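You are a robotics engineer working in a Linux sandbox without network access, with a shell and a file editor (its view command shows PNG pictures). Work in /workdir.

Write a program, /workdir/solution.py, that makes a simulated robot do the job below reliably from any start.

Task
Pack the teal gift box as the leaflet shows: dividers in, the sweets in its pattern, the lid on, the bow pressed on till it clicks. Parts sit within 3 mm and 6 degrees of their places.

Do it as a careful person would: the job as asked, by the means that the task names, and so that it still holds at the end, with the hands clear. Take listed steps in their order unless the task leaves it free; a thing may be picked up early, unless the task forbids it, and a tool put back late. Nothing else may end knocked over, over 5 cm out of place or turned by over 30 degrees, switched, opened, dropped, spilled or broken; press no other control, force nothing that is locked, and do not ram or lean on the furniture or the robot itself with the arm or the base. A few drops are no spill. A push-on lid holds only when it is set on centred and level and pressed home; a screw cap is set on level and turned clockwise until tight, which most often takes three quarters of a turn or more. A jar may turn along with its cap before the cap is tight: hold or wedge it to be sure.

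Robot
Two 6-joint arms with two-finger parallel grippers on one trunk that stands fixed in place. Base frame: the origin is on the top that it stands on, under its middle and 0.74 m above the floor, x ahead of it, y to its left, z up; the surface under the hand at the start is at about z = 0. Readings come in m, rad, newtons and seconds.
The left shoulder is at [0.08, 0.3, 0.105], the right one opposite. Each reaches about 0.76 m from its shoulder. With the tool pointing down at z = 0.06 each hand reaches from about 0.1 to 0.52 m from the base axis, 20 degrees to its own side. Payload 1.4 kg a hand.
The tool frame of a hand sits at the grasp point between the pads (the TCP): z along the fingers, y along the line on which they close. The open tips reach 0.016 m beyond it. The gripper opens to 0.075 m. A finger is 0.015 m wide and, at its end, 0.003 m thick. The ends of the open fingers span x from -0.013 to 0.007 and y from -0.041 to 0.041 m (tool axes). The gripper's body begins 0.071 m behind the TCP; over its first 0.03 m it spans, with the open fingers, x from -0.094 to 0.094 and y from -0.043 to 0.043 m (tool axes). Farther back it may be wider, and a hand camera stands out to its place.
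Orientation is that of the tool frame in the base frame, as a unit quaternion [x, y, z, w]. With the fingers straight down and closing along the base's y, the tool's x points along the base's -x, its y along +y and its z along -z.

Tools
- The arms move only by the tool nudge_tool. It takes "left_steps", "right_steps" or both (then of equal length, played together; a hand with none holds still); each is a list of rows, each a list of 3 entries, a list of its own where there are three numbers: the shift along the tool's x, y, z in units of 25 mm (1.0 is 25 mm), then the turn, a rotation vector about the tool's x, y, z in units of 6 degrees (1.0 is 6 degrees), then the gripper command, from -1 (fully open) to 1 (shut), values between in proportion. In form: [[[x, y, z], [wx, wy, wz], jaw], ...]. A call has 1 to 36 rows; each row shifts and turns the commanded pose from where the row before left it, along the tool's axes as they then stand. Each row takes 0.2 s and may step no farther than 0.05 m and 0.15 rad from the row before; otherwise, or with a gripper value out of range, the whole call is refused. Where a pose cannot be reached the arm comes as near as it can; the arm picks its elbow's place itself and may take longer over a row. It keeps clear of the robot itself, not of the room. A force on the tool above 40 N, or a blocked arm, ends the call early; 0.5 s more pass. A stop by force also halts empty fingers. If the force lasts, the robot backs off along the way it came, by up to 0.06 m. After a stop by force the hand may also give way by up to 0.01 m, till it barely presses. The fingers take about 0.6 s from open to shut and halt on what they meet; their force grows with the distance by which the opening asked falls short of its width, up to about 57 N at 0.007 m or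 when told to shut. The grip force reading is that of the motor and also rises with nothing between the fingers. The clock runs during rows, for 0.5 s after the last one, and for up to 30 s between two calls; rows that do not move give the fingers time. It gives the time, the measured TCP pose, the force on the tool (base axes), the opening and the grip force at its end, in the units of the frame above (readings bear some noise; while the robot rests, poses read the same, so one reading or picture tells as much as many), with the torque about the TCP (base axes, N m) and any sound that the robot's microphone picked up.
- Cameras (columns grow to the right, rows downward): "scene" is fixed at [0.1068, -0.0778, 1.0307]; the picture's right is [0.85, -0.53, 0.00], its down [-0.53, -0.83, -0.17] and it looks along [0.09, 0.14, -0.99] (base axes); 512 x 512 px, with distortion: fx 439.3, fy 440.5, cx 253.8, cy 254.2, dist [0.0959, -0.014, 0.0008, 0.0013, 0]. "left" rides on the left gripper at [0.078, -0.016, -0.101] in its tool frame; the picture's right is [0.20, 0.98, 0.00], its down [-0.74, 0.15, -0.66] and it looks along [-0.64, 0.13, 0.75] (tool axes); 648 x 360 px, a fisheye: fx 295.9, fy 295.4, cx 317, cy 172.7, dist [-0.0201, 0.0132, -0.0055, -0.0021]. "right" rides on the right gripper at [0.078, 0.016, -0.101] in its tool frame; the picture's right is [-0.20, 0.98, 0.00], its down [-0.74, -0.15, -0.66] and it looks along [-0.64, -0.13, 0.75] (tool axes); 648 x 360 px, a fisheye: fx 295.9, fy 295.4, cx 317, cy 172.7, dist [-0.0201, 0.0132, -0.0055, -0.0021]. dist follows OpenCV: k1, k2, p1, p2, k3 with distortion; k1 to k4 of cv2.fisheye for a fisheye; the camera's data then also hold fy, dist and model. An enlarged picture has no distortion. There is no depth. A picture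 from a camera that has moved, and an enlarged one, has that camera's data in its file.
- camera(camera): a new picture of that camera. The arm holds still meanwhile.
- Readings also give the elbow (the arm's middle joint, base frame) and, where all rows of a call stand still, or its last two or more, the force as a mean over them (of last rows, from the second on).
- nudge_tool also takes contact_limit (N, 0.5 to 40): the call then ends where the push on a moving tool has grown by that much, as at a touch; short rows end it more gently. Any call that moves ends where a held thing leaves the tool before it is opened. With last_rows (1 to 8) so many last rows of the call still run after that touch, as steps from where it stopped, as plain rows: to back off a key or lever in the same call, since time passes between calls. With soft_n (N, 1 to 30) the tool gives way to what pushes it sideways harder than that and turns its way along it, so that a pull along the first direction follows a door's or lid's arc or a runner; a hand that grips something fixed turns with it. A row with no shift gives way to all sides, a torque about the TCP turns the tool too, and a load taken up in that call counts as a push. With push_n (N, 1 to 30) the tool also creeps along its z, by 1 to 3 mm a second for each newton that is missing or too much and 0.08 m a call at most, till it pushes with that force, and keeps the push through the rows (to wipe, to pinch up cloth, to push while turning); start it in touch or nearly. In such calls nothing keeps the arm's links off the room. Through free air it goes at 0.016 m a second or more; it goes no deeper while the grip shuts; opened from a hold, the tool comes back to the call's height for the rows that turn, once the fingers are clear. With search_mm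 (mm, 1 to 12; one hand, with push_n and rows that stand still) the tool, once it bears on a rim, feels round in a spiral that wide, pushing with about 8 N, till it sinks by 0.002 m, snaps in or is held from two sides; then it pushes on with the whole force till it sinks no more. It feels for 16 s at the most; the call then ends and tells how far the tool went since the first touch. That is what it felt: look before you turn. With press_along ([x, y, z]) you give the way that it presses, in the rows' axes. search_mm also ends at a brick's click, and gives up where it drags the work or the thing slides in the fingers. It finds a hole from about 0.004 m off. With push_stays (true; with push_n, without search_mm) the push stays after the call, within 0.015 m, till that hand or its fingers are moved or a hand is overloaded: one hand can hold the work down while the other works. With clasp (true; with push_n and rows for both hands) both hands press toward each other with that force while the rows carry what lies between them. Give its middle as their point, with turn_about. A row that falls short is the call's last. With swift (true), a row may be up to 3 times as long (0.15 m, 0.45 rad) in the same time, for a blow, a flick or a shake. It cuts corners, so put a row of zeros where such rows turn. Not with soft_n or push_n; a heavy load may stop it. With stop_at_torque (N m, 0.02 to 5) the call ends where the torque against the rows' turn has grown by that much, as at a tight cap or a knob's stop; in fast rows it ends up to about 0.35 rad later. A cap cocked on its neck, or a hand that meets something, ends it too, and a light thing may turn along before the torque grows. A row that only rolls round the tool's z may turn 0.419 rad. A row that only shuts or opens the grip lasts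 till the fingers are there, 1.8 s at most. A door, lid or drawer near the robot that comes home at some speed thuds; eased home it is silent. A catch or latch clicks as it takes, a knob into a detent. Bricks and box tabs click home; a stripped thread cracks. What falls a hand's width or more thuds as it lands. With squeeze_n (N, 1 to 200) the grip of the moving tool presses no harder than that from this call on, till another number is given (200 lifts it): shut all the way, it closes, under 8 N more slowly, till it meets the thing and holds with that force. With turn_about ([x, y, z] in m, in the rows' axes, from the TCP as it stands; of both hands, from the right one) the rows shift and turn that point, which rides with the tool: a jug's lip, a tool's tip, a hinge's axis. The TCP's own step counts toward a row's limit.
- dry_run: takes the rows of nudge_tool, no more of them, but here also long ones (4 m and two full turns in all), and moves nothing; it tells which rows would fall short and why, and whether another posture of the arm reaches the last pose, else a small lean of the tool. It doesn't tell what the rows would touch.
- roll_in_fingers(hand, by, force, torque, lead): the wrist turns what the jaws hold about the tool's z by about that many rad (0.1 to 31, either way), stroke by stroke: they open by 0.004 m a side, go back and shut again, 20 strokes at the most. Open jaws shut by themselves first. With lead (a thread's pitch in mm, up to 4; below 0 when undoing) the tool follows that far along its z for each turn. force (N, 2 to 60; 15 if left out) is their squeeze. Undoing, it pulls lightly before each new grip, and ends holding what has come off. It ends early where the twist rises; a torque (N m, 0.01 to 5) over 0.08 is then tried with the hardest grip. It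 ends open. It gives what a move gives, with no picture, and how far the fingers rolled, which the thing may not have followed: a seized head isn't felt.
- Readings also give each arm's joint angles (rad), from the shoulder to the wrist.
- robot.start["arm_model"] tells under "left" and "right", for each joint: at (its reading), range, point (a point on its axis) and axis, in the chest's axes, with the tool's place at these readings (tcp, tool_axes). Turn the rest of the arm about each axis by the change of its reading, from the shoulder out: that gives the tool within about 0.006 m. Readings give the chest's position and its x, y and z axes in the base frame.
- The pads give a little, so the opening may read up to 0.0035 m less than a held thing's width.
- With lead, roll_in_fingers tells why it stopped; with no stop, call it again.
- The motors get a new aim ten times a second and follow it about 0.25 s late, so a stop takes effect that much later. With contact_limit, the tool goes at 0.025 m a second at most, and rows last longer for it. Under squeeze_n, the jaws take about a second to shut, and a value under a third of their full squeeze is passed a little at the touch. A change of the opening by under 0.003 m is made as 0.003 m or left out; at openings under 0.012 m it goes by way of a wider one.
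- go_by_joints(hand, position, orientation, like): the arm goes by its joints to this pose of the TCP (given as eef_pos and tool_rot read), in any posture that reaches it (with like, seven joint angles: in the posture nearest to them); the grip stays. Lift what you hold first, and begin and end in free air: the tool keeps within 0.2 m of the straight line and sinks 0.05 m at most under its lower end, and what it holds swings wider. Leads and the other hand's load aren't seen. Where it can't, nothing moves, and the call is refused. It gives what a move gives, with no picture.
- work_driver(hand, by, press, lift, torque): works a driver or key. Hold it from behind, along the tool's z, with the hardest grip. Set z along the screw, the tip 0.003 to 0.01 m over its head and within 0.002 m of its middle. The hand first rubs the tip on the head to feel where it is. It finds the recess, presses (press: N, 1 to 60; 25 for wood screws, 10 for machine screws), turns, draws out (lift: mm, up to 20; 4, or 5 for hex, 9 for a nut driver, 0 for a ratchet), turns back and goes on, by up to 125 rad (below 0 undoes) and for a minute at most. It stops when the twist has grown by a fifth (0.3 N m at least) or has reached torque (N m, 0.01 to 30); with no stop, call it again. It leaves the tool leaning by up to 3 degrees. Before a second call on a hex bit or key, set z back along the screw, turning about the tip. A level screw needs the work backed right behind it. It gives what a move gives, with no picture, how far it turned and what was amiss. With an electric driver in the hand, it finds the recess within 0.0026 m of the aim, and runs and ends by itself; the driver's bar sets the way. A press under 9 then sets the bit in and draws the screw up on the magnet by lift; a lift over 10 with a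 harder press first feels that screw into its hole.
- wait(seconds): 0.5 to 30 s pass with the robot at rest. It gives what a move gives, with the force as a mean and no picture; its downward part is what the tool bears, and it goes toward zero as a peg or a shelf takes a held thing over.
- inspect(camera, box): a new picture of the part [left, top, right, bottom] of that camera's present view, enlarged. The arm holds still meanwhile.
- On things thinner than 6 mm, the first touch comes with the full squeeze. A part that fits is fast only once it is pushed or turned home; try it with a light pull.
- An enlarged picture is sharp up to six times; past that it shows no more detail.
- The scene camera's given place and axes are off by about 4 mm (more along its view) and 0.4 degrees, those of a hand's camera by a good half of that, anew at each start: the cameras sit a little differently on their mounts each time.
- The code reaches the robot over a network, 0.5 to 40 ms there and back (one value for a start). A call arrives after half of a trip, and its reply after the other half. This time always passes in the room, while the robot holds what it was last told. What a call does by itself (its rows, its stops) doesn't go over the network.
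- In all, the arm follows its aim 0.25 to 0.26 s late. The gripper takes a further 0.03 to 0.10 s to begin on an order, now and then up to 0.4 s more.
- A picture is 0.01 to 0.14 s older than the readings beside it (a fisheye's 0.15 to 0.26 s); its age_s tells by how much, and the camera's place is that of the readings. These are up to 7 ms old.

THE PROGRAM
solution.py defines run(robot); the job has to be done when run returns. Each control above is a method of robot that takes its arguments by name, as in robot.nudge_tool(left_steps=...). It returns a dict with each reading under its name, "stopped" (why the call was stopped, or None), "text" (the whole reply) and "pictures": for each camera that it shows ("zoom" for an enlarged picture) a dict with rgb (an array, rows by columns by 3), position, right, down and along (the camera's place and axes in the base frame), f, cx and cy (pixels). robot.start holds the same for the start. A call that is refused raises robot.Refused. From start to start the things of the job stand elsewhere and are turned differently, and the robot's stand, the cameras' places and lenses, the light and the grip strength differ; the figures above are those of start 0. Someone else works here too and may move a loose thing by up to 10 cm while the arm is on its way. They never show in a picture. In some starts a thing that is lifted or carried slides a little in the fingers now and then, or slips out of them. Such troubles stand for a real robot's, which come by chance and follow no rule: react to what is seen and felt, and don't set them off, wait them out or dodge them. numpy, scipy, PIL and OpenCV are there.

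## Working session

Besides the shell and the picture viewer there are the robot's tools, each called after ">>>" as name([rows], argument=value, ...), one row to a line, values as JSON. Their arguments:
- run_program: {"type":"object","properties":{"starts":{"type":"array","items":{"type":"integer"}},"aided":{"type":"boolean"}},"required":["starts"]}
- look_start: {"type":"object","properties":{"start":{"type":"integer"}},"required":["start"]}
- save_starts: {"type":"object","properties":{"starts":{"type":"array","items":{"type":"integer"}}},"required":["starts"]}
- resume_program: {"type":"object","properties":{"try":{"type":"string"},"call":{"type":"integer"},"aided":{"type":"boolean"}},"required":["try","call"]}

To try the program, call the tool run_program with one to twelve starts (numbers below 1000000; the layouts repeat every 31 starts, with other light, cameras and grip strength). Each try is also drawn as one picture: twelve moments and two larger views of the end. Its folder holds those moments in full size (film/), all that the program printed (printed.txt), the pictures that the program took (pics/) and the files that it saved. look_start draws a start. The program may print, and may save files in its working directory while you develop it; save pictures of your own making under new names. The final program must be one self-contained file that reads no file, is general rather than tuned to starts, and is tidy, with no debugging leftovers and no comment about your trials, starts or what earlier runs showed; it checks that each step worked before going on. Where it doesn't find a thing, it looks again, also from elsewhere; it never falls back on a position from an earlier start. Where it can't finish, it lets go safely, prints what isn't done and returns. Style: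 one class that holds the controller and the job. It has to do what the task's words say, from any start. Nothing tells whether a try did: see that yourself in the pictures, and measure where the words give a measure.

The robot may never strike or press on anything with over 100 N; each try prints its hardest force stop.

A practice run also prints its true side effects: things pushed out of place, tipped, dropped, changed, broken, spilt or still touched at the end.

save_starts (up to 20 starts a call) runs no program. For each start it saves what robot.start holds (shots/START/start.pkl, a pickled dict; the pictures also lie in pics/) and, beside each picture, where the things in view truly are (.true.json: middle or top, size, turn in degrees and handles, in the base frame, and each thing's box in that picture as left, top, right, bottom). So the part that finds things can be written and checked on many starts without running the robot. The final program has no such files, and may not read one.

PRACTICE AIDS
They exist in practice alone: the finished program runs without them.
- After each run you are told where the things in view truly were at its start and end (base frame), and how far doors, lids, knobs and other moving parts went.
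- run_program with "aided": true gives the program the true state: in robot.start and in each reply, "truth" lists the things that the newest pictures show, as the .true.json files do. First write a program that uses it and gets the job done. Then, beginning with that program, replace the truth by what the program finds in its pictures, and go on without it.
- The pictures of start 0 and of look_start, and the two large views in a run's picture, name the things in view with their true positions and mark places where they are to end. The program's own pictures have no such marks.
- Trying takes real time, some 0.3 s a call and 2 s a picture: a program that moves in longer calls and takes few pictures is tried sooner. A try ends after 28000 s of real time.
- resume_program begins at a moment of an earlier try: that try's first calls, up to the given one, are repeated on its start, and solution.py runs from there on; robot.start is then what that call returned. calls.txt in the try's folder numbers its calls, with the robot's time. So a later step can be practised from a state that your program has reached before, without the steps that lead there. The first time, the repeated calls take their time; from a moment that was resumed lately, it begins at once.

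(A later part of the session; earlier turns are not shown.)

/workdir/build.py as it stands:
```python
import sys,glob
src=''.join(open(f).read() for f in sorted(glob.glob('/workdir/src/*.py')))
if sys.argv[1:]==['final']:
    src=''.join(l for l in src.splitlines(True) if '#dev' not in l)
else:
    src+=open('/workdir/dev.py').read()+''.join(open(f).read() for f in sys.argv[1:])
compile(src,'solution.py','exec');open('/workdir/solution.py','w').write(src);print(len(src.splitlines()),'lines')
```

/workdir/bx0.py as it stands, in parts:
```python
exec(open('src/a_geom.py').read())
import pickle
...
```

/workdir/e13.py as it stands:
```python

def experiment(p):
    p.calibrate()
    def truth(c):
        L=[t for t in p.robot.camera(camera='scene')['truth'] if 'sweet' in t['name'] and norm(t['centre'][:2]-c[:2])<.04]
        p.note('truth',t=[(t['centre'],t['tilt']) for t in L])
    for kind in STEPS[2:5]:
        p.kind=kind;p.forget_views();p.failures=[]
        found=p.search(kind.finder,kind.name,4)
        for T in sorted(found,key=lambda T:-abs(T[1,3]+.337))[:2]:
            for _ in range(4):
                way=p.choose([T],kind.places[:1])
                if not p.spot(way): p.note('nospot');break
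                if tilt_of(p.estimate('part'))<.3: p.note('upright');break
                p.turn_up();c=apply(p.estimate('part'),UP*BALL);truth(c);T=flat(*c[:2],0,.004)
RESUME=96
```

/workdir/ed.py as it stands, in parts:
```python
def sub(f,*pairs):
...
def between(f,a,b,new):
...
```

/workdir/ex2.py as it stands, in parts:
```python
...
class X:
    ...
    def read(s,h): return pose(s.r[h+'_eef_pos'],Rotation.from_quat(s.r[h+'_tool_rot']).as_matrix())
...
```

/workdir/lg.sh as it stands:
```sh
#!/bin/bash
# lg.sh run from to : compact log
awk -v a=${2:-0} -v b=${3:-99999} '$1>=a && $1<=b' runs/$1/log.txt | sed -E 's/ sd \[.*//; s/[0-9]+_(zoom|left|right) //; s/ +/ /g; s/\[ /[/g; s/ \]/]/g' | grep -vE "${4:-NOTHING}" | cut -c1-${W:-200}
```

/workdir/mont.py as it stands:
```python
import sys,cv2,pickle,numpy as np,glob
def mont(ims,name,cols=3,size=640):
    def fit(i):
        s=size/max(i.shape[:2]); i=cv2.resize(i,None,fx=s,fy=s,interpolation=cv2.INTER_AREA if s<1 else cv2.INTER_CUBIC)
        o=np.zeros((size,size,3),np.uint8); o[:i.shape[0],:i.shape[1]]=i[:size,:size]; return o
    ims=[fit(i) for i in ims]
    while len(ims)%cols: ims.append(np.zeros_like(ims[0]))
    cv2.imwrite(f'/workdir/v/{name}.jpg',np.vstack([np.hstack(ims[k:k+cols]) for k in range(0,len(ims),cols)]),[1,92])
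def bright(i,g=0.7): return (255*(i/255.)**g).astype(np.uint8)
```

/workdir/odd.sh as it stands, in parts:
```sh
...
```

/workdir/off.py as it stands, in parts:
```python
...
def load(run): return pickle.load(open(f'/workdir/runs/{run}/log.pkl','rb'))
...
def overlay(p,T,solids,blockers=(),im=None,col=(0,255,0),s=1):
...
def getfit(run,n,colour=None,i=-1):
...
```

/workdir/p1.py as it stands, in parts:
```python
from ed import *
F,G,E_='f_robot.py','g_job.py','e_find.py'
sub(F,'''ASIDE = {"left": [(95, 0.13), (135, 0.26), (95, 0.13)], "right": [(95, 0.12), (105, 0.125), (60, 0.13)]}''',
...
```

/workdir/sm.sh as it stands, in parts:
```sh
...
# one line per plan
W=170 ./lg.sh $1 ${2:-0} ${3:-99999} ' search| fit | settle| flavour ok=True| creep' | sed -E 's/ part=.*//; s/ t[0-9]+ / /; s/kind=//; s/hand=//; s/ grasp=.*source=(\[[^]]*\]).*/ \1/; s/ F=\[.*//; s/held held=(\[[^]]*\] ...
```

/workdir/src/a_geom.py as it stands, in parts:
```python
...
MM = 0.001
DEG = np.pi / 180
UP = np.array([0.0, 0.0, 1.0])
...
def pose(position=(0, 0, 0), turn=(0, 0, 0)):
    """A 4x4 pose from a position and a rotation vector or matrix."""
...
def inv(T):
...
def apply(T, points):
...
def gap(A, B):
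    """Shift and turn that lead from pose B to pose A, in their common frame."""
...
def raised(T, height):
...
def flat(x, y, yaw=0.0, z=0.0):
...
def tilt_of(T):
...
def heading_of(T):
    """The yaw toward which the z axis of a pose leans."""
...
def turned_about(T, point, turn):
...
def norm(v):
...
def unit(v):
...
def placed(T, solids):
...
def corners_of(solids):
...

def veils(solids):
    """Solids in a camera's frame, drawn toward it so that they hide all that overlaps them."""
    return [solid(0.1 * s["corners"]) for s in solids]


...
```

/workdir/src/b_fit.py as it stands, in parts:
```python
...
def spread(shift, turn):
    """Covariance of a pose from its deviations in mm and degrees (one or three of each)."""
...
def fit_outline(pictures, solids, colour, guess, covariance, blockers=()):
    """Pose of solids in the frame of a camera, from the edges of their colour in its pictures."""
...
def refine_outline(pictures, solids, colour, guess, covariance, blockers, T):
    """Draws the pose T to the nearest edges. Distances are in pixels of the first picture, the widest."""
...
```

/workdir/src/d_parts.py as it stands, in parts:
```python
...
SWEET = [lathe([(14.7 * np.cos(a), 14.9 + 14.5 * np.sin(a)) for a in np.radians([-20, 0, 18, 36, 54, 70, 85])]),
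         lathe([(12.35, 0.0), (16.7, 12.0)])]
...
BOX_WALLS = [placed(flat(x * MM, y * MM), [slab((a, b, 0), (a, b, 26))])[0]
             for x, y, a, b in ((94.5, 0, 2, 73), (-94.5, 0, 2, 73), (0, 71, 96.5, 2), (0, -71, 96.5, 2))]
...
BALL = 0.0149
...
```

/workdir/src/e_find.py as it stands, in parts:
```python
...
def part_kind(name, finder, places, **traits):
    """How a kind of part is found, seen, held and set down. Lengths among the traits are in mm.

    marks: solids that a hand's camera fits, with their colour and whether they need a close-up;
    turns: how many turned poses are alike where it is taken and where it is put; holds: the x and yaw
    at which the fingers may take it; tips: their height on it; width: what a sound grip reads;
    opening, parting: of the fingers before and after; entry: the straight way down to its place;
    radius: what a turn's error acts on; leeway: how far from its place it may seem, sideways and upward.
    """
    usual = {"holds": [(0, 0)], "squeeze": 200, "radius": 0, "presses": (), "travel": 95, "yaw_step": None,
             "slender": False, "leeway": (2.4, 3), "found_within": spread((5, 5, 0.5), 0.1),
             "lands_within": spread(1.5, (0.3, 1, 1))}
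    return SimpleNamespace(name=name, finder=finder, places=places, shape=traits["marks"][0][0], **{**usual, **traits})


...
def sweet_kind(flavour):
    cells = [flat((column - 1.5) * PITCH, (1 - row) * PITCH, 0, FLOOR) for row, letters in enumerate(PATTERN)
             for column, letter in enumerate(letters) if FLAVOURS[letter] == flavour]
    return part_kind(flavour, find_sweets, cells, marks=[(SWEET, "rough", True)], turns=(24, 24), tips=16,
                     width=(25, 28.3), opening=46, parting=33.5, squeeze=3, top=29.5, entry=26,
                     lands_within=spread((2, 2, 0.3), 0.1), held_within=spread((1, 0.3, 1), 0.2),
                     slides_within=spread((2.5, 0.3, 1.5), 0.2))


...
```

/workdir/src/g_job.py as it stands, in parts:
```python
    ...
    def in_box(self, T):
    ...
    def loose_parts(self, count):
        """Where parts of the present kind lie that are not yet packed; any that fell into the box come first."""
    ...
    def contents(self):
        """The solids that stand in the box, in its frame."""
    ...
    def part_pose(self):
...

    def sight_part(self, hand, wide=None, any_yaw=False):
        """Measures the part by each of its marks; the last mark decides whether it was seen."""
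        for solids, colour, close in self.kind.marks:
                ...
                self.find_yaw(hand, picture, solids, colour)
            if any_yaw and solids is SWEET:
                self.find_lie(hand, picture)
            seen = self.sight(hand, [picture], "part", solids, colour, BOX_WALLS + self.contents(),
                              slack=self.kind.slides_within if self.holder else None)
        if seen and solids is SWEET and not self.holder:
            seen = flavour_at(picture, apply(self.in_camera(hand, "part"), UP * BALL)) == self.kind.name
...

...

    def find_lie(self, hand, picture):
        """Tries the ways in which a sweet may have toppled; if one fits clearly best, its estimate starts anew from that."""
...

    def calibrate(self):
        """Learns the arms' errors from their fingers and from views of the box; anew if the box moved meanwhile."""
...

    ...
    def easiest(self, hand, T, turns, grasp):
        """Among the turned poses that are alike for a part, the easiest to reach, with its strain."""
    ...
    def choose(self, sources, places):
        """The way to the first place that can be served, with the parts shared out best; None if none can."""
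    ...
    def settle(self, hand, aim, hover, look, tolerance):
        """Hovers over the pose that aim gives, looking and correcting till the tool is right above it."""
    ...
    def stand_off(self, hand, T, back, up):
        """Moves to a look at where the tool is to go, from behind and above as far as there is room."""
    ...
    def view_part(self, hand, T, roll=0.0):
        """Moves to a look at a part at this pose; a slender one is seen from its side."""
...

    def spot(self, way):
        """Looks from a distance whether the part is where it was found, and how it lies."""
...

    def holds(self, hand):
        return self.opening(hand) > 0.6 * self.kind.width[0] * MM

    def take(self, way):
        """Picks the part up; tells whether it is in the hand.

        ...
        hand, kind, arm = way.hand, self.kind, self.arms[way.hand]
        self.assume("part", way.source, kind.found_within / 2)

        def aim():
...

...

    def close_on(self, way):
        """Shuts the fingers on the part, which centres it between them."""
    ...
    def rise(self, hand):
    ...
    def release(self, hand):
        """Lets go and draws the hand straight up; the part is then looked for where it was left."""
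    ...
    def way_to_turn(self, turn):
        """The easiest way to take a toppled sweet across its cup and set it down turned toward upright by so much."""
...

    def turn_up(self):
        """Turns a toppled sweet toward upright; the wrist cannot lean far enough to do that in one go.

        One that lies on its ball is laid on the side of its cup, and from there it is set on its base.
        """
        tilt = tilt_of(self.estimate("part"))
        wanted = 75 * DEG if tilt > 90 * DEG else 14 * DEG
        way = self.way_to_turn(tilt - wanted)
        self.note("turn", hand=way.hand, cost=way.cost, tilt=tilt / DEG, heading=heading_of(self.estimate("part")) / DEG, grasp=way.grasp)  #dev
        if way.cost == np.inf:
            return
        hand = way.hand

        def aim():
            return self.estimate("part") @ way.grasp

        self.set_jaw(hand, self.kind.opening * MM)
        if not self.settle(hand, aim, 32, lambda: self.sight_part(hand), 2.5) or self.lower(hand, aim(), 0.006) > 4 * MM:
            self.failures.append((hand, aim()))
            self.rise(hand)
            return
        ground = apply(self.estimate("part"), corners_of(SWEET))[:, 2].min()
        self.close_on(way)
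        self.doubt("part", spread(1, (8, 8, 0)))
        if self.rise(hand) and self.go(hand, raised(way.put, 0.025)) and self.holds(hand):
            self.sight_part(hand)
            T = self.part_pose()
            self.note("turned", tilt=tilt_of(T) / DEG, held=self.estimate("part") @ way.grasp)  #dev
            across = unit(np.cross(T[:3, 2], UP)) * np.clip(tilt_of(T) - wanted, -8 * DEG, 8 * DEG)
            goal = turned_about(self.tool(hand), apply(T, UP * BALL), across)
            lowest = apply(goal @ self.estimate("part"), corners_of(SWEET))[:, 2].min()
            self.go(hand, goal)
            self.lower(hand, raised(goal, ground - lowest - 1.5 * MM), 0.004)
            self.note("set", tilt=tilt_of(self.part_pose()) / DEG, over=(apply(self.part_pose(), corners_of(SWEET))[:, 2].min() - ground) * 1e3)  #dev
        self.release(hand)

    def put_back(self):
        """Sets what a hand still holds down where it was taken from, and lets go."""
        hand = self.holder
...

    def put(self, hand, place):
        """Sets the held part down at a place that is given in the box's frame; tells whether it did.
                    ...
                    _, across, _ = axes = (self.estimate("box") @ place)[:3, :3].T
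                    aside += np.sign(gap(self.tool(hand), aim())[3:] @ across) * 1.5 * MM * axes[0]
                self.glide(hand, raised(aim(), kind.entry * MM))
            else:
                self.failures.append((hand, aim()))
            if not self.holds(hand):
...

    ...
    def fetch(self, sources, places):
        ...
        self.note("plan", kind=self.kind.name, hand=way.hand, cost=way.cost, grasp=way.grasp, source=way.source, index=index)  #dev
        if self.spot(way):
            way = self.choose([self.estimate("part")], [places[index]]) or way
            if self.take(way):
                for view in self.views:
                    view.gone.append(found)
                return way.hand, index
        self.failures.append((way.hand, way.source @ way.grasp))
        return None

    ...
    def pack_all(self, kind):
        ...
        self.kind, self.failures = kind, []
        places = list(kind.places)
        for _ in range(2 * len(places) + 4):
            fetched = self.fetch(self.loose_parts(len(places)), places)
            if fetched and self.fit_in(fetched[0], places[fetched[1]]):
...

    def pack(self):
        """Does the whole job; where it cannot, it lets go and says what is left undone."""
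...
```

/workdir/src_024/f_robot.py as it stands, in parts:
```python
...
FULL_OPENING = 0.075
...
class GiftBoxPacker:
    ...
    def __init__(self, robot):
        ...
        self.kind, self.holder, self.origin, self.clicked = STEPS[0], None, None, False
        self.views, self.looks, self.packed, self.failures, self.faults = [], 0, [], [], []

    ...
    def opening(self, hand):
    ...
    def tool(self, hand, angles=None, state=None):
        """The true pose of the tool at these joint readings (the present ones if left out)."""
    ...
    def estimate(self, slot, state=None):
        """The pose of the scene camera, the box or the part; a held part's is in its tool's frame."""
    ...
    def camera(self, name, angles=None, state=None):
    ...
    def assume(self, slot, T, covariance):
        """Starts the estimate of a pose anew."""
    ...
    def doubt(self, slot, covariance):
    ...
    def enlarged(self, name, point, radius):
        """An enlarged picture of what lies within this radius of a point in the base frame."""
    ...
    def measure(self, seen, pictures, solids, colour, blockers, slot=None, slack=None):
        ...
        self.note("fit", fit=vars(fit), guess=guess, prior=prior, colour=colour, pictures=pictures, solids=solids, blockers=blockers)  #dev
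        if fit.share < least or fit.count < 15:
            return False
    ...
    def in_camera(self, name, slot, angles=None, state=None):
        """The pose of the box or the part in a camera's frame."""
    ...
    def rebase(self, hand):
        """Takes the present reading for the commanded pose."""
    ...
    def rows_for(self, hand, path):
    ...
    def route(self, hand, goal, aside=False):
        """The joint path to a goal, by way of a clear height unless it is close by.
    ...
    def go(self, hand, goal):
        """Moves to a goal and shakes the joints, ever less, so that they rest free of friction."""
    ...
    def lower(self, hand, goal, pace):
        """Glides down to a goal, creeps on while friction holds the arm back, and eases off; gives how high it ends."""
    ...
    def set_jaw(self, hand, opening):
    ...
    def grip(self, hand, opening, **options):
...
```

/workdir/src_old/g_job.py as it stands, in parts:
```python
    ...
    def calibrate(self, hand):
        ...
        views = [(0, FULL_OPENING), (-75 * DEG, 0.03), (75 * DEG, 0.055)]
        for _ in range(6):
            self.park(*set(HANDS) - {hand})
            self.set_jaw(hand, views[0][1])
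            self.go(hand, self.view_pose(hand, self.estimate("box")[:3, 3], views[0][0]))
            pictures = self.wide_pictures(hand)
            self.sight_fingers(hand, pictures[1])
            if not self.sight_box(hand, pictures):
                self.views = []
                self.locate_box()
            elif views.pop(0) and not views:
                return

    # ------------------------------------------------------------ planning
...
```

```bash
cd /workdir && d=$(ls -t runs | head -1); echo $d; W=200 bash lg.sh $d 0 999 'teal|creep|flavour|search|dark|settle|fit' | sed 's/grasp=.*//' | cut -c1-170 | head -90
```

```text
029_start96
45 t584 calibrated sighted=6 shift=[-0. 0.1 0.1 0. 0. 0.]
54 t593 lie upright=0.471 best=0.721 tilt=79.27
54 t593 turn hand=left cost=inf tilt=82.095 heading=-44.701 
55 t593 truth t=[([0.351, -0.417, 0.019], 109)]
57 t597 lie upright=0.459 best=0.716 tilt=79.198
57 t597 turn hand=left cost=inf tilt=82.683 heading=-43.644 
58 t597 truth t=[([0.351, -0.417, 0.019], 109)]
60 t601 lie upright=0.449 best=0.706 tilt=76.811
60 t601 turn hand=left cost=inf tilt=83.924 heading=-43.974 
61 t601 truth t=[([0.351, -0.417, 0.019], 109)]
63 t606 lie upright=0.411 best=0.708 tilt=82.463
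63 t606 turn hand=left cost=inf tilt=84.681 heading=-44.98 
64 t606 truth t=[([0.351, -0.417, 0.019], 109)]
66 t612 lie upright=0.677 best=0.77 tilt=111.666
66 t612 upright 
76 t626 lie upright=0.667 best=0.936 tilt=107.603
76 t626 turn hand=right cost=0.184 tilt=105.816 heading=164.764 
82 t639 grip opening=31.3 F=6.3 held=[-1.7 0. 1.5] [-0. -0.2 0.]
86 t651 turned tilt=74.739 held=[-1.9 -0.1 2.4] [0. -0.1 -1.7]
92 t660 set tilt=74.823 over=1.16
95 t663 truth t=[([0.396, -0.237, 0.02], 69)]
97 t670 lie upright=0.509 best=0.962 tilt=67.775
97 t670 turn hand=right cost=0.17 tilt=67.437 heading=-87.13 
104 t686 grip opening=31.6 F=3.0 held=[-0.9 0. -0.4] [-0. -0.1 -0.]
108 t699 turned tilt=15.575 held=[-1.4 0.2 0.3] [1. 0.8 -0.9]
113 t707 set tilt=13.827 over=-0.675
116 t710 truth t=[([0.397, -0.237, 0.019], 0)]
118 t715 upright 
120 t721 lie upright=0.574 best=0.967 tilt=120.71
120 t721 turn hand=right cost=0.199 tilt=120.704 heading=164.155 
125 t731 grip opening=31.3 F=7.0 held=[0.7 -0. 0.9] [-0. 0.2 -0.]
129 t744 turned tilt=74.084 held=[-0.3 -0. 2.1] [-0.1 1. 1.]
132 t750 set tilt=74.943 over=-1.006
135 t753 truth t=[([0.397, -0.428, 0.02], 70)]
138 t763 lie upright=0.477 best=0.933 tilt=70.622
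138 t763 turn hand=right cost=1.359 tilt=70.523 heading=48.082 
146 t780 grip opening=30.9 F=6.8 held=[0.5 0. 0.3] [-0. 0.3 0.]
150 t792 turned tilt=14.346 held=[-0.7 0.1 1.] [0.4 -0. -0.5]
154 t799 set tilt=13.876 over=-2.05
157 t802 truth t=[([0.393, -0.428, 0.019], 0)]
159 t808 upright 
169 t820 lie upright=0.594 best=0.713 tilt=88.567
169 t820 upright 
171 t828 lie upright=0.537 best=0.964 tilt=107.969
171 t828 turn hand=right cost=0.199 tilt=108.083 heading=-176.687 
177 t842 grip opening=31.6 F=2.7 held=[0.5 0. -2.1] [0. -0. -0.]
181 t854 turned tilt=72.079 held=[-0.6 -0.1 -1.] [0. 3.2 -1.4]
184 t860 set tilt=74.838 over=-0.679
187 t864 truth t=[([0.461, -0.244, 0.02], 69)]
189 t869 lie upright=0.612 best=0.841 tilt=112.343
189 t869 turn hand=right cost=0.193 tilt=110.73 heading=119.589 
196 t882 grip opening=30.9 F=6.0 held=[-1.4 0. 0.5] [0. -0.1 -0.]
200 t894 turned tilt=81.292 held=[-2.1 0.3 -0.6] [-0. 6.1 -0.9]
206 t903 set tilt=74.527 over=0.665
209 t907 truth t=[([0.462, -0.243, 0.019], 109)]
212 t916 lie upright=0.509 best=0.91 tilt=108.3
212 t916 turn hand=right cost=0.192 tilt=108.189 heading=-171.342 
218 t930 grip opening=30.9 F=7.0 held=[0.4 -0. -0.4] [0. 0.3 -0.]
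222 t942 turned tilt=70.863 held=[-0.4 -0.1 0.5] [-0. 4.1 0.2]
226 t949 set tilt=75.212 over=-0.729
229 t952 truth t=[([0.463, -0.241, 0.02], 70)]
232 t966 lie upright=0.615 best=0.964 tilt=70.629
232 t966 turn hand=right cost=1.909 tilt=70.719 heading=-61.109 
241 t989 grip opening=31.3 F=7.5 held=[1.3 0. 0.7] [0. 0. -0.]
244 t998 turned tilt=12.596 held=[-0.4 -0.4 0.4] [0.5 1.9 0.6]
248 t1005 set tilt=14.211 over=-0.563
251 t1008 truth t=[([0.459, -0.238, 0.019], 0)]
```

```bash
cd /workdir && python build.py > /dev/null; python - <<'E'
exec(open('/workdir/off.py').read())
run='029_start96';calls,notes,_=load(run)
ims=[]
for n in (54,66,169,189):
    k,P,S,B=getfit(run,n,'rough');p=P[0];im=overlay(p,k['fit']['pose'],S,B,s=1);ims.append(im);print(p['f'],p['rgb'].shape,norm(k['fit']['pose'][:3,3]))
mont(ims,'a',4,400)
E
```

```text
767.4 (648, 648, 3) 0.19289223348548581
758.2 (648, 648, 3) 0.21561304436244888
812.6 (648, 648, 3) 0.21036709643342538
827.9 (648, 648, 3) 0.19786473641706284
```

View /workdir/v/a.jpg

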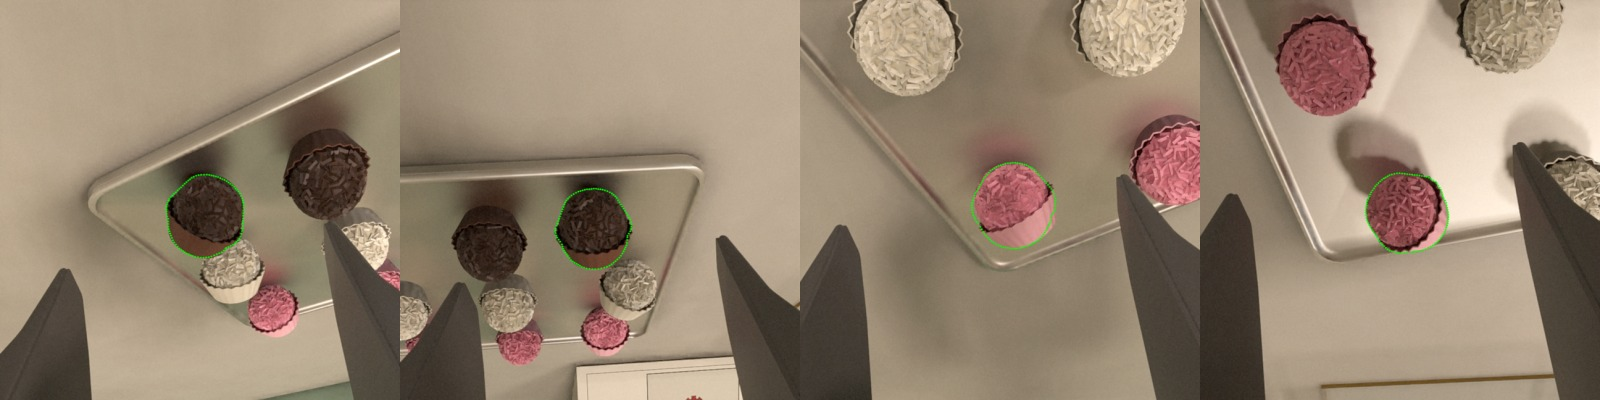

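```bash
cd /workdir && python - <<'E'
from ed import *
sub('g_job.py','''            if any_yaw and solids is SWEET:
                self.find_lie(hand, picture)
''','','''        if seen and solids is SWEET and not self.holder:''','''        if seen and solids is SWEET and not (self.holder or self.toppled()):''',
'''    def sight_part(''','''    def toppled(self):
        return tilt_of(self.part_pose()) > 45 * DEG

    def sight_part(''')
between('g_job.py','    def find_lie(','    def calibrate(','''    def find_lie(self, hand):
        """Tries the ways in which a sweet may lie, in views from three sides, and starts its estimate anew from the best."""
        lies = [flat(0, 0, heading * DEG) @ pose(turn=(0, tilt * DEG, 0)) @ pose(-UP * BALL)
                for heading in range(0, 360, 30) for tilt in (70, 115)]
        T, views = self.estimate("part"), []
        for roll in np.radians([0, 70, -70]):
            if roll and not self.view_part(hand, T, roll):
                continue
            picture = self.enlarged(hand, apply(T, UP * BALL), 0.07)
            blockers = self.blockers(hand) + placed(self.in_camera(hand, "box"), BOX_WALLS + self.contents())
            eye = inv(self.camera(hand))
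            fits = [fit_outline([picture], SWEET, "rough", eye @ T, spread((7, 7, 2), 0.1), blockers)]
            for guess in eye @ pose(apply(inv(eye) @ fits[0].pose, UP * BALL)) @ lies:
                fits.append(refine_outline([picture], SWEET, "rough", guess, spread(3, (12, 5, 0.1)), blockers, guess))
            views.append([(fit.share, inv(eye) @ fit.pose) for fit in fits])
            self.note("lie", upright=fits[0].share, best=max(fit.share for fit in fits[1:]))  #dev
            if fits[0].share > max(0.7, *(fit.share + 0.05 for fit in fits[1:])):
                break
        best = max(zip(*views), key=lambda lie: sum(share for share, _ in lie))
        T = max(best, key=lambda view: view[0])[1]
        self.assume("part", T, spread(2, (4, 4, 0.1)) if tilt_of(T) > 45 * DEG else self.kind.found_within)

''')
between('g_job.py','    def spot(','    def holds(','''    def expect(self, T, doubt):
        """Starts the part's estimate at a pose; one that has strayed from where it first lay may lie on something."""
        self.assume("part", T, doubt * self.kind.found_within)
        if not self.in_box(T) and all(norm(gap(T, home)[:2]) > 0.015 for home in self.homes):
            self.doubt("part", doubt * self.kind.strays_within)

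    def spot(self, way):
        """Looks from a distance whether the part is where it was found, and how it lies."""
        hand = way.hand
        self.expect(way.source, 1.0)
        self.set_jaw(hand, FULL_OPENING)
        if not ((self.kind.slender and self.view_part(hand, way.source))
                or self.stand_off(hand, way.source @ way.grasp, 0.04, 0.045)):
            return False
        seen = self.sight_part(hand, any_yaw=True)
        if self.kind.shape is SWEET and 0.3 < self.share < 0.8:
            self.find_lie(hand)
            return self.sight_part(hand)
        return seen

''')
sub('g_job.py','''        self.assume("part", way.source, kind.found_within / 2)
''','''        self.expect(way.source, 0.5)
''','''        if self.spot(way):
            way = self.choose([self.estimate("part")], [places[index]]) or way
            if self.take(way):
                for view in self.views:
                    view.gone.append(found)
                return way.hand, index
        self.failures''','''        for _ in range(6):
            if not self.spot(way):
                break
            toppled = self.toppled()
            way = self.choose([self.turn_up() if toppled else self.estimate("part")], [places[index]]) or way
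            if not toppled:
                if not self.take(way):
                    break
                for view in self.views:
                    view.gone.append(found)
                return way.hand, index
        self.failures''','''        places = list(kind.places)
''','''        places = list(kind.places)
        self.homes = self.loose_parts(len(places))
''')
between('g_job.py','    def turn_up(','    def put_back(','''    def turn_up(self):
        """Turns a toppled sweet toward upright, and gives the pose at which to look for it next.

        The wrist cannot lean far enough to do that in one go: a sweet that lies on its ball
        is laid on the side of its cup, and from there it is set on its base.
        """
        tilt, ground = tilt_of(self.estimate("part")), lowest(self.estimate("part"), SWEET)
        wanted = (75 if tilt > 90 * DEG else 14) * DEG
        way = self.way_to_turn(tilt - wanted)
        hand = way.hand
        self.note("turn", hand=way.hand, cost=way.cost, tilt=tilt / DEG, heading=heading_of(self.estimate("part")) / DEG, ground=ground * 1e3)  #dev

        def aim():
            return self.estimate("part") @ way.grasp

        self.set_jaw(hand, (38 if self.in_box(aim()) else self.kind.opening) * MM)
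        if way.cost == np.inf or not self.settle(hand, aim, 32, lambda: self.sight_part(hand), 2.0):
            self.failures.append((hand, aim()))
        elif self.lower(hand, aim(), 0.006) > 5 * MM:
            self.failures.append((hand, aim()))
            self.rise(hand)
        else:
            ground = lowest(self.estimate("part"), SWEET)
            self.close_on(way)
            self.doubt("part", spread(1, (8, 8, 0)))
            if self.rise(hand) and self.go(hand, raised(way.put, 0.025)) and self.holds(hand):
                self.sight_part(hand)
                T = self.part_pose()
                self.note("turned", tilt=tilt_of(T) / DEG, held=self.estimate("part") @ way.grasp)  #dev
                rest = unit(np.cross(T[:3, 2], UP)) * np.clip(tilt_of(T) - wanted, -8 * DEG, 8 * DEG)
                goal = turned_about(self.tool(hand), apply(T, UP * BALL), rest)
                self.go(hand, goal)
                self.lower(hand, raised(goal, ground - lowest(goal @ self.estimate("part"), SWEET) - 2 * MM), 0.004)
                self.note("set", tilt=tilt_of(self.part_pose()) / DEG, over=(lowest(self.part_pose(), SWEET) - ground) * 1e3)  #dev
            self.release(hand)
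        return flat(*apply(self.estimate("part"), UP * BALL)[:2], 0, ground)

''')
sub('a_geom.py','''def veils(''','''def lowest(T, solids):
    return apply(T, corners_of(solids))[:, 2].min()


def veils(''')
sub('f_robot.py','''        if fit.share < least or fit.count < 15:''','''        self.share = fit.share
        if fit.share < least or fit.count < 15:''','''        self.views, self.looks, self.packed''','''        self.homes, self.share = [], 0.0
        self.views, self.looks, self.packed''')
sub('e_find.py','''"lands_within": spread(1.5, (0.3, 1, 1))}''','''"strays_within": spread((0, 0, 3), 0), "lands_within": spread(1.5, (0.3, 1, 1))}''')
sub('g_job.py','''                    aside += np.sign(gap(self.tool(hand), aim())[3:] @ across) * 1.5 * MM * axes[0]
''','''                    aside += np.sign(gap(self.tool(hand), aim())[3:] @ across) * 1.5 * MM * axes[0]
                elif kind.shape is SWEET:
                    self.failures.append((hand, aim()))
''')
sub('e_find.py','''width=(25, 28.3), opening=46, parting=33.5, squeeze=3, top=29.5, entry=26,
''','''width=(25, 28.3), opening=46, parting=33.5, squeeze=3, top=29.5, entry=26, leeway=(2.2, 3),
''')
open('e14.py','w').write('''

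def experiment(p):
    """whole job; the first sweet of each flavour is let go on its way"""
    rnd=np.random.default_rng(int(p.robot.start['left_eef_pos'][0]*1e5));put=p.put;done=set()
    def dropping(hand,place):
        if p.kind.name in DROP and p.kind.name not in done:
            done.add(p.kind.name)
            goal=p.easiest(hand,p.estimate('box')@place,p.kind.turns[1],inv(p.estimate('part')))[1]@inv(p.estimate('part'))
            path=p.route(hand,raised(goal,.04));k=max(2,int(len(path)*rnd.uniform(.1,.85)))
            rows=p.rows_for(hand,path[:k]);p.set_jaw(hand,p.opening(hand)+.008)
            for r in rows[-3:]: r[2]=p.arms[hand].jaw
            for a in range(0,len(rows),36): p.reading=p.robot.nudge_tool(**{hand+'_steps':rows[a:a+36]},squeeze_n=200 if a+36>=len(rows) else p.kind.squeeze)
            p.rebase(hand);p.grip(hand,0,squeeze_n=p.kind.squeeze)
            tr=p.robot.camera(camera='scene').get('truth',[]);c=p.tool(hand)[:3,3]
            p.note('dropped',at=c*1e3,t=[(np.array(t['centre'])*1e3,t['tilt']) for t in tr if p.kind.name in t['name'] and (t['tilt']>3 or norm(t['centre'][:2]-c[:2])<.05)])
            return False
        return put(hand,place)
    p.put=dropping
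    p.pack()
DROP=('chocolate','coconut','pink')
''')
E
python build.py e14.py
```

```text
1824 lines
```

>>> run_program(starts=[106,109,110,112,113,114], aided=true)

```text
start 106: the program ran to its end; ended at 1426 s after 801 calls; force stops 0; side effects: none; picture: runs/030_start106/film.png
truly, at the start (base frame, m): teal gift box middle [0.277, -0.006, 0.013], turned -95.0 degrees; long divider middle [0.267, 0.226, 0.017], turned -76.0 degrees; long divider middle [0.301, 0.235, 0.017], turned -76.0 degrees; short divider middle [0.335, 0.243, 0.017], turned -76.0 degrees; short divider middle [0.369, 0.252, 0.017], turned -76.0 degrees; short divider middle [0.403, 0.26, 0.017], turned -76.0 degrees; chocolate sweet middle [0.19, -0.239, 0.019], turned -80.0 degrees; chocolate sweet middle [0.201, -0.299, 0.019], turned -43.0 degrees; chocolate sweet middle [0.211, -0.358, 0.019], turned -6.0 degrees; chocolate sweet middle [0.221, -0.417, 0.019], turned 31.0 degrees; coconut sweet middle [0.249, -0.229, 0.019], turned -43.0 degrees; coconut sweet middle [0.26, -0.288, 0.019], turned -6.0 degrees; coconut sweet middle [0.27, -0.348, 0.019], turned 31.0 degrees; coconut sweet middle [0.28, -0.407, 0.019], turned 68.0 degrees; pink sweet middle [0.309, -0.219, 0.019], turned -6.0 degrees; pink sweet middle [0.319, -0.278, 0.019], turned 31.0 degrees
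truly, at the end (base frame, m): teal gift box middle [0.278, -0.008, 0.013], turned -96.0 degrees; long divider middle [0.301, -0.01, 0.014], turned -96.0 degrees; long divider middle [0.255, -0.005, 0.014], turned -96.0 degrees; short divider middle [0.274, -0.055, 0.014], turned -6.0 degrees; short divider middle [0.278, -0.008, 0.014], turned -6.0 degrees; short divider middle [0.283, 0.039, 0.014], turned -6.0 degrees; chocolate sweet middle [0.317, -0.083, 0.02], turned -27.0 degrees; chocolate sweet middle [0.332, 0.055, 0.02], turned 40.0 degrees; chocolate sweet middle [0.239, 0.067, 0.02], turned 172.0 degrees; chocolate sweet middle [0.224, -0.073, 0.02], turned 115.0 degrees; coconut sweet middle [0.23, -0.027, 0.02], turned -19.0 degrees; coconut sweet middle [0.327, 0.012, 0.02], turned 123.0 degrees; coconut sweet middle [0.272, -0.077, 0.02], turned 84.0 degrees; coconut sweet middle [0.285, 0.062, 0.02], turned -174.0 degrees; pink sweet middle [0.322, -0.036, 0.02], turned 18.0 degrees; pink sweet middle [0.275, -0.03, 0.02], turned 70.0 degrees
The gift box is packed.
real 2128 s cpu 112

start 109: the program ran to its end; ended at 1347 s after 758 calls; force stops 0; side effects: none; picture: runs/030_start109/film.png
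truly, at the start (base frame, m): teal gift box middle [0.218, 0.009, 0.013], turned 2.0 degrees; long divider middle [0.298, 0.279, 0.017], turned -95.0 degrees; long divider middle [0.333, 0.275, 0.017], turned -95.0 degrees; short divider middle [0.368, 0.272, 0.017], turned -95.0 degrees; short divider middle [0.403, 0.269, 0.017], turned -95.0 degrees; short divider middle [0.437, 0.266, 0.017], turned -95.0 degrees; chocolate sweet middle [0.182, -0.243, 0.019], turned -81.0 degrees; chocolate sweet middle [0.191, -0.303, 0.019], turned -44.0 degrees; chocolate sweet middle [0.2, -0.362, 0.019], turned -7.0 degrees; chocolate sweet middle [0.209, -0.421, 0.019], turned 30.0 degrees; coconut sweet middle [0.241, -0.234, 0.019], turned -44.0 degrees; coconut sweet middle [0.25, -0.294, 0.019], turned -7.0 degrees; coconut sweet middle [0.259, -0.353, 0.019], turned 30.0 degrees; coconut sweet middle [0.268, -0.412, 0.019], turned 67.0 degrees; pink sweet middle [0.301, -0.225, 0.019], turned -7.0 degrees; pink sweet middle [0.31, -0.285, 0.019], turned 30.0 degrees
truly, at the end (base frame, m): teal gift box middle [0.221, 0.009, 0.013], turned 2.0 degrees; long divider middle [0.221, -0.014, 0.014], turned 2.0 degrees; long divider middle [0.219, 0.033, 0.014], turned 2.0 degrees; short divider middle [0.22, 0.01, 0.014], turned -88.0 degrees; short divider middle [0.267, 0.011, 0.014], turned -88.0 degrees; short divider middle [0.173, 0.008, 0.014], turned 92.0 degrees; chocolate sweet middle [0.293, -0.035, 0.02], turned 19.0 degrees; chocolate sweet middle [0.147, 0.053, 0.02], turned -12.0 degrees; chocolate sweet middle [0.151, -0.04, 0.02], turned 62.0 degrees; chocolate sweet middle [0.29, 0.059, 0.02], turned -178.0 degrees; coconut sweet middle [0.15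, 0.008, 0.02], turned 33.0 degrees; coconut sweet middle [0.245, -0.035, 0.02], turned 39.0 degrees; coconut sweet middle [0.291, 0.013, 0.02], turned -178.0 degrees; coconut sweet middle [0.194, 0.056, 0.02], turned -172.0 degrees; pink sweet middle [0.197, -0.038, 0.02], turned 31.0 degrees; pink sweet middle [0.244, 0.011, 0.02], turned 31.0 degrees
The gift box is packed.
real 2089 s cpu 108

start 110: the program ran to its end; ended at 912 s after 503 calls; force stops 0; side effects: none; picture: runs/030_start110/film.png
truly, at the start (base frame, m): teal gift box middle [0.183, 0.046, 0.013], turned 169.0 degrees; long divider middle [0.2, 0.349, 0.017], turned -89.0 degrees; long divider middle [0.235, 0.349, 0.017], turned -89.0 degrees; short divider middle [0.27, 0.349, 0.017], turned -89.0 degrees; short divider middle [0.305, 0.35, 0.017], turned -89.0 degrees; short divider middle [0.34, 0.35, 0.017], turned -89.0 degrees; chocolate sweet middle [0.237, -0.128, 0.019], turned -110.0 degrees; chocolate sweet middle [0.216, -0.185, 0.019], turned -73.0 degrees; chocolate sweet middle [0.196, -0.241, 0.019], turned -36.0 degrees; chocolate sweet middle [0.175, -0.297, 0.019], turned 1.0 degrees; coconut sweet middle [0.293, -0.149, 0.019], turned -73.0 degrees; coconut sweet middle [0.273, -0.205, 0.019], turned -36.0 degrees; coconut sweet middle [0.252, -0.262, 0.019], turned 1.0 degrees; coconut sweet middle [0.231, -0.318, 0.019], turned 38.0 degrees; pink sweet middle [0.35, -0.17, 0.019], turned -36.0 degrees; pink sweet middle [0.329, -0.226, 0.019], turned 1.0 degrees
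truly, at the end (base frame, m): teal gift box middle [0.184, 0.042, 0.013], turned 169.0 degrees; long divider middle [0.179, 0.019, 0.014], turned 169.0 degrees; long divider middle [0.189, 0.065, 0.014], turned 169.0 degrees; short divider middle [0.23, 0.033, 0.014], turned 79.0 degrees; short divider middle [0.184, 0.042, 0.014], turned 79.0 degrees; short divider middle [0.138, 0.051, 0.014], turned 79.0 degrees; chocolate sweet middle [0.196, -0.002, 0.019], turned 108.0 degrees; chocolate sweet middle [0.125, 0.102, 0.02], turned -101.0 degrees; chocolate sweet middle [0.263, 0.073, 0.02], turned 57.0 degrees; chocolate sweet middle [0.244, -0.017, 0.02], turned 19.0 degrees; coconut sweet middle [0.293, -0.149, 0.019], turned -73.0 degrees; coconut sweet middle [0.273, -0.205, 0.019], turned -36.0 degrees; coconut sweet middle [0.252, -0.262, 0.019], turned 1.0 degrees; coconut sweet middle [0.231, -0.318, 0.019], turned 38.0 degrees; pink sweet middle [0.35, -0.17, 0.019], turned -36.0 degrees; pink sweet middle [0.329, -0.226, 0.019], turned 1.0 degrees
Not done: 1 of the chocolate parts could not be placed; still to be packed: chocolate, coconut, pink, lid, bow
real 1390 s cpu 69

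start 112: the program ran to its end; ended at 853 s after 404 calls; force stops 0; side effects: none; picture: runs/030_start112/film.png
truly, at the start (base frame, m): teal gift box middle [0.246, 0.337, 0.013], turned 89.0 degrees; long divider middle [0.212, 0.617, 0.017], turned -108.0 degrees; long divider middle [0.245, 0.606, 0.017], turned -108.0 degrees; short divider middle [0.278, 0.596, 0.017], turned -108.0 degrees; short divider middle [0.312, 0.585, 0.017], turned -108.0 degrees; short divider middle [0.345, 0.574, 0.017], turned -108.0 degrees; chocolate sweet middle [0.138, 0.137, 0.019], turned -84.0 degrees; chocolate sweet middle [0.144, 0.077, 0.019], turned -47.0 degrees; chocolate sweet middle [0.15, 0.018, 0.019], turned -10.0 degrees; chocolate sweet middle [0.156, -0.042, 0.019], turned 27.0 degrees; coconut sweet middle [0.198, 0.143, 0.019], turned -47.0 degrees; coconut sweet middle [0.204, 0.083, 0.019], turned -10.0 degrees; coconut sweet middle [0.21, 0.024, 0.019], turned 27.0 degrees; coconut sweet middle [0.216, -0.036, 0.019], turned 64.0 degrees; pink sweet middle [0.258, 0.149, 0.019], turned -10.0 degrees; pink sweet middle [0.264, 0.089, 0.019], turned 27.0 degrees
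truly, at the end (base frame, m): teal gift box middle [0.246, 0.337, 0.013], turned 89.0 degrees; long divider middle [0.212, 0.617, 0.017], turned -108.0 degrees; long divider middle [0.245, 0.606, 0.017], turned -108.0 degrees; short divider middle [0.278, 0.596, 0.017], turned -108.0 degrees; short divider middle [0.312, 0.585, 0.017], turned -108.0 degrees; short divider middle [0.345, 0.574, 0.017], turned -108.0 degrees; chocolate sweet middle [0.138, 0.137, 0.019], turned -84.0 degrees; chocolate sweet middle [0.144, 0.077, 0.019], turned -47.0 degrees; chocolate sweet middle [0.15, 0.018, 0.019], turned -10.0 degrees; chocolate sweet middle [0.156, -0.042, 0.019], turned 27.0 degrees; coconut sweet middle [0.198, 0.143, 0.019], turned -47.0 degrees; coconut sweet middle [0.204, 0.083, 0.019], turned -10.0 degrees; coconut sweet middle [0.21, 0.024, 0.019], turned 27.0 degrees; coconut sweet middle [0.216, -0.036, 0.019], turned 64.0 degrees; pink sweet middle [0.258, 0.149, 0.019], turned -10.0 degrees; pink sweet middle [0.264, 0.089, 0.019], turned 27.0 degrees
Not done: 2 of the long parts could not be placed; still to be packed: long, short, chocolate, coconut, pink, lid, bow
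real 1207 s cpu 44

start 113: the program ran to its end; ended at 3112 s after 1217 calls; force stops 0; side effects: none; picture: runs/030_start113/film.png
truly, at the start (base frame, m): teal gift box middle [0.256, 0.162, 0.013], turned 169.0 degrees; long divider middle [0.282, 0.365, 0.017], turned -81.0 degrees; long divider middle [0.317, 0.37, 0.017], turned -81.0 degrees; short divider middle [0.351, 0.375, 0.017], turned -81.0 degrees; short divider middle [0.386, 0.38, 0.017], turned -81.0 degrees; short divider middle [0.42, 0.386, 0.017], turned -81.0 degrees; chocolate sweet middle [0.173, -0.121, 0.019], turned -72.0 degrees; chocolate sweet middle [0.191, -0.178, 0.019], turned -35.0 degrees; chocolate sweet middle [0.21, -0.235, 0.019], turned 2.0 degrees; chocolate sweet middle [0.228, -0.292, 0.019], turned 39.0 degrees; coconut sweet middle [0.23, -0.102, 0.019], turned -35.0 degrees; coconut sweet middle [0.248, -0.159, 0.019], turned 2.0 degrees; coconut sweet middle [0.267, -0.217, 0.019], turned 39.0 degrees; coconut sweet middle [0.285, -0.274, 0.019], turned 76.0 degrees; pink sweet middle [0.287, -0.084, 0.019], turned 2.0 degrees; pink sweet middle [0.306, -0.141, 0.019], turned 39.0 degrees
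truly, at the end (base frame, m): teal gift box middle [0.257, 0.16, 0.013], turned 168.0 degrees; long divider middle [0.253, 0.137, 0.014], turned 168.0 degrees; long divider middle [0.262, 0.183, 0.014], turned 168.0 degrees; short divider middle [0.212, 0.17, 0.014], turned 78.0 degrees; short divider middle [0.258, 0.16, 0.014], turned 78.0 degrees; short divider middle [0.304, 0.151, 0.014], turned 78.0 degrees; chocolate sweet middle [0.198, 0.22, 0.02], turned 82.0 degrees; chocolate sweet middle [0.338, 0.192, 0.02], turned 29.0 degrees; chocolate sweet middle [0.178, 0.129, 0.02], turned 95.0 degrees; chocolate sweet middle [0.317, 0.101, 0.02], turned 148.0 degrees; coconut sweet middle [0.244, 0.211, 0.02], turned -115.0 degrees; coconut sweet middle [0.327, 0.145, 0.02], turned 66.0 degrees; coconut sweet middle [0.27, 0.111, 0.02], turned 88.0 degrees; coconut sweet middle [0.188, 0.176, 0.02], turned 155.0 degrees; pink sweet middle [0.281, 0.155, 0.02], turned 96.0 degrees; pink sweet middle [0.292, 0.201, 0.02], turned -70.0 degrees
The gift box is packed.
real 3283 s cpu 312

start 114: the program ran to its end; ended at 1033 s after 456 calls; force stops 0; side effects: none; picture: runs/030_start114/film.png
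truly, at the start (base frame, m): teal gift box middle [0.162, -0.065, 0.013], turned 98.0 degrees; long divider middle [0.179, 0.202, 0.017], turned -80.0 degrees; long divider middle [0.213, 0.208, 0.017], turned -80.0 degrees; short divider middle [0.248, 0.214, 0.017], turned -80.0 degrees; short divider middle [0.282, 0.221, 0.017], turned -80.0 degrees; short divider middle [0.317, 0.227, 0.017], turned -80.0 degrees; chocolate sweet middle [0.305, -0.236, 0.019], turned -109.0 degrees; chocolate sweet middle [0.286, -0.293, 0.019], turned -72.0 degrees; chocolate sweet middle [0.267, -0.35, 0.019], turned -35.0 degrees; chocolate sweet middle [0.247, -0.407, 0.019], turned 2.0 degrees; coconut sweet middle [0.362, -0.255, 0.019], turned -72.0 degrees; coconut sweet middle [0.343, -0.312, 0.019], turned -35.0 degrees; coconut sweet middle [0.323, -0.369, 0.019], turned 2.0 degrees; coconut sweet middle [0.304, -0.426, 0.019], turned 39.0 degrees; pink sweet middle [0.419, -0.274, 0.019], turned -35.0 degrees; pink sweet middle [0.399, -0.331, 0.019], turned 2.0 degrees
truly, at the end (base frame, m): teal gift box middle [0.16, -0.055, 0.013], turned 97.0 degrees; long divider middle [0.179, 0.202, 0.017], turned -80.0 degrees; long divider middle [0.137, -0.058, 0.014], turned -83.0 degrees; short divider middle [0.247, 0.214, 0.017], turned -80.0 degrees; short divider middle [0.282, 0.221, 0.017], turned -80.0 degrees; short divider middle [0.316, 0.227, 0.017], turned -80.0 degrees; chocolate sweet middle [0.305, -0.236, 0.019], turned -109.0 degrees; chocolate sweet middle [0.286, -0.293, 0.019], turned -72.0 degrees; chocolate sweet middle [0.267, -0.35, 0.019], turned -35.0 degrees; chocolate sweet middle [0.247, -0.407, 0.019], turned 2.0 degrees; coconut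 sweet middle [0.362, -0.255, 0.019], turned -72.0 degrees; coconut sweet middle [0.343, -0.312, 0.019], turned -35.0 degrees; coconut sweet middle [0.323, -0.369, 0.019], turned 2.0 degrees; coconut sweet middle [0.304, -0.426, 0.019], turned 39.0 degrees; pink sweet middle [0.419, -0.274, 0.019], turned -35.0 degrees; pink sweet middle [0.399, -0.331, 0.019], turned 2.0 degrees
Not done: 1 of the long parts could not be placed; still to be packed: long, short, chocolate, coconut, pink, lid, bow
real 1446 s cpu 48
```

```bash
cd /workdir; W=200 bash lg.sh 030_start112 30 130 'dark|creep' | cut -c1-190 | head -50
```

```text
33 t71 fit teal share 0.95 n 246 d [2.1 0.2 0.3] [0.4 0.2 0.1]
33 t71 search name=box looks=0 found=[]
42 t82 search name=box looks=1 found=[[250.0, 330.0]]
43 t82 fit teal share 0.99 n 287 d [-4.3 3.5 -0.2] [-0. 0.2 -1.]
43 t82 calibrated sighted=6 shift=[-0. 0.1 -0.1 -0.1 0.1 0.]
43 t82 search name=long looks=1 found=[]
51 t91 search name=long looks=2 found=[]
66 t134 search name=long looks=3 found=[]
81 t175 search name=long looks=4 found=[]
81 t175 search name=long looks=4 found=[]
81 t175 failed fetched=None
81 t175 search name=long looks=0 found=[]
89 t178 search name=long looks=1 found=[]
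97 t187 search name=long looks=2 found=[]
112 t231 search name=long looks=3 found=[]
127 t271 search name=long looks=4 found=[]
127 t271 failed fetched=None
127 t271 search name=long looks=0 found=[]
```

```bash
cd /workdir && WW=420 bash odd.sh 030 114 | head -12
```

```text
== 114
|surprise value=123.341|~box 0.057|calibrated sighted=1 shift=[53.9 -62. -4.4 0.3 0.3 -34.]|calibrated sighted=6 shift=[3. 2.4 -1. 0. 0. 0.2]
115 long left 0.554 [208.2 218.1 8.]|D0.|G1.9|H[39.3 -0. 16.6]|D-15.3|surprise value=121.328|~part 0.881|H[37.7 -0.1 19.9]|D-3.9|C[0.1 -0.9 1.7] 0.2|FAIL None|FAIL None|FAIL None|FAIL None|FAIL None|FAIL None|FAIL None
```

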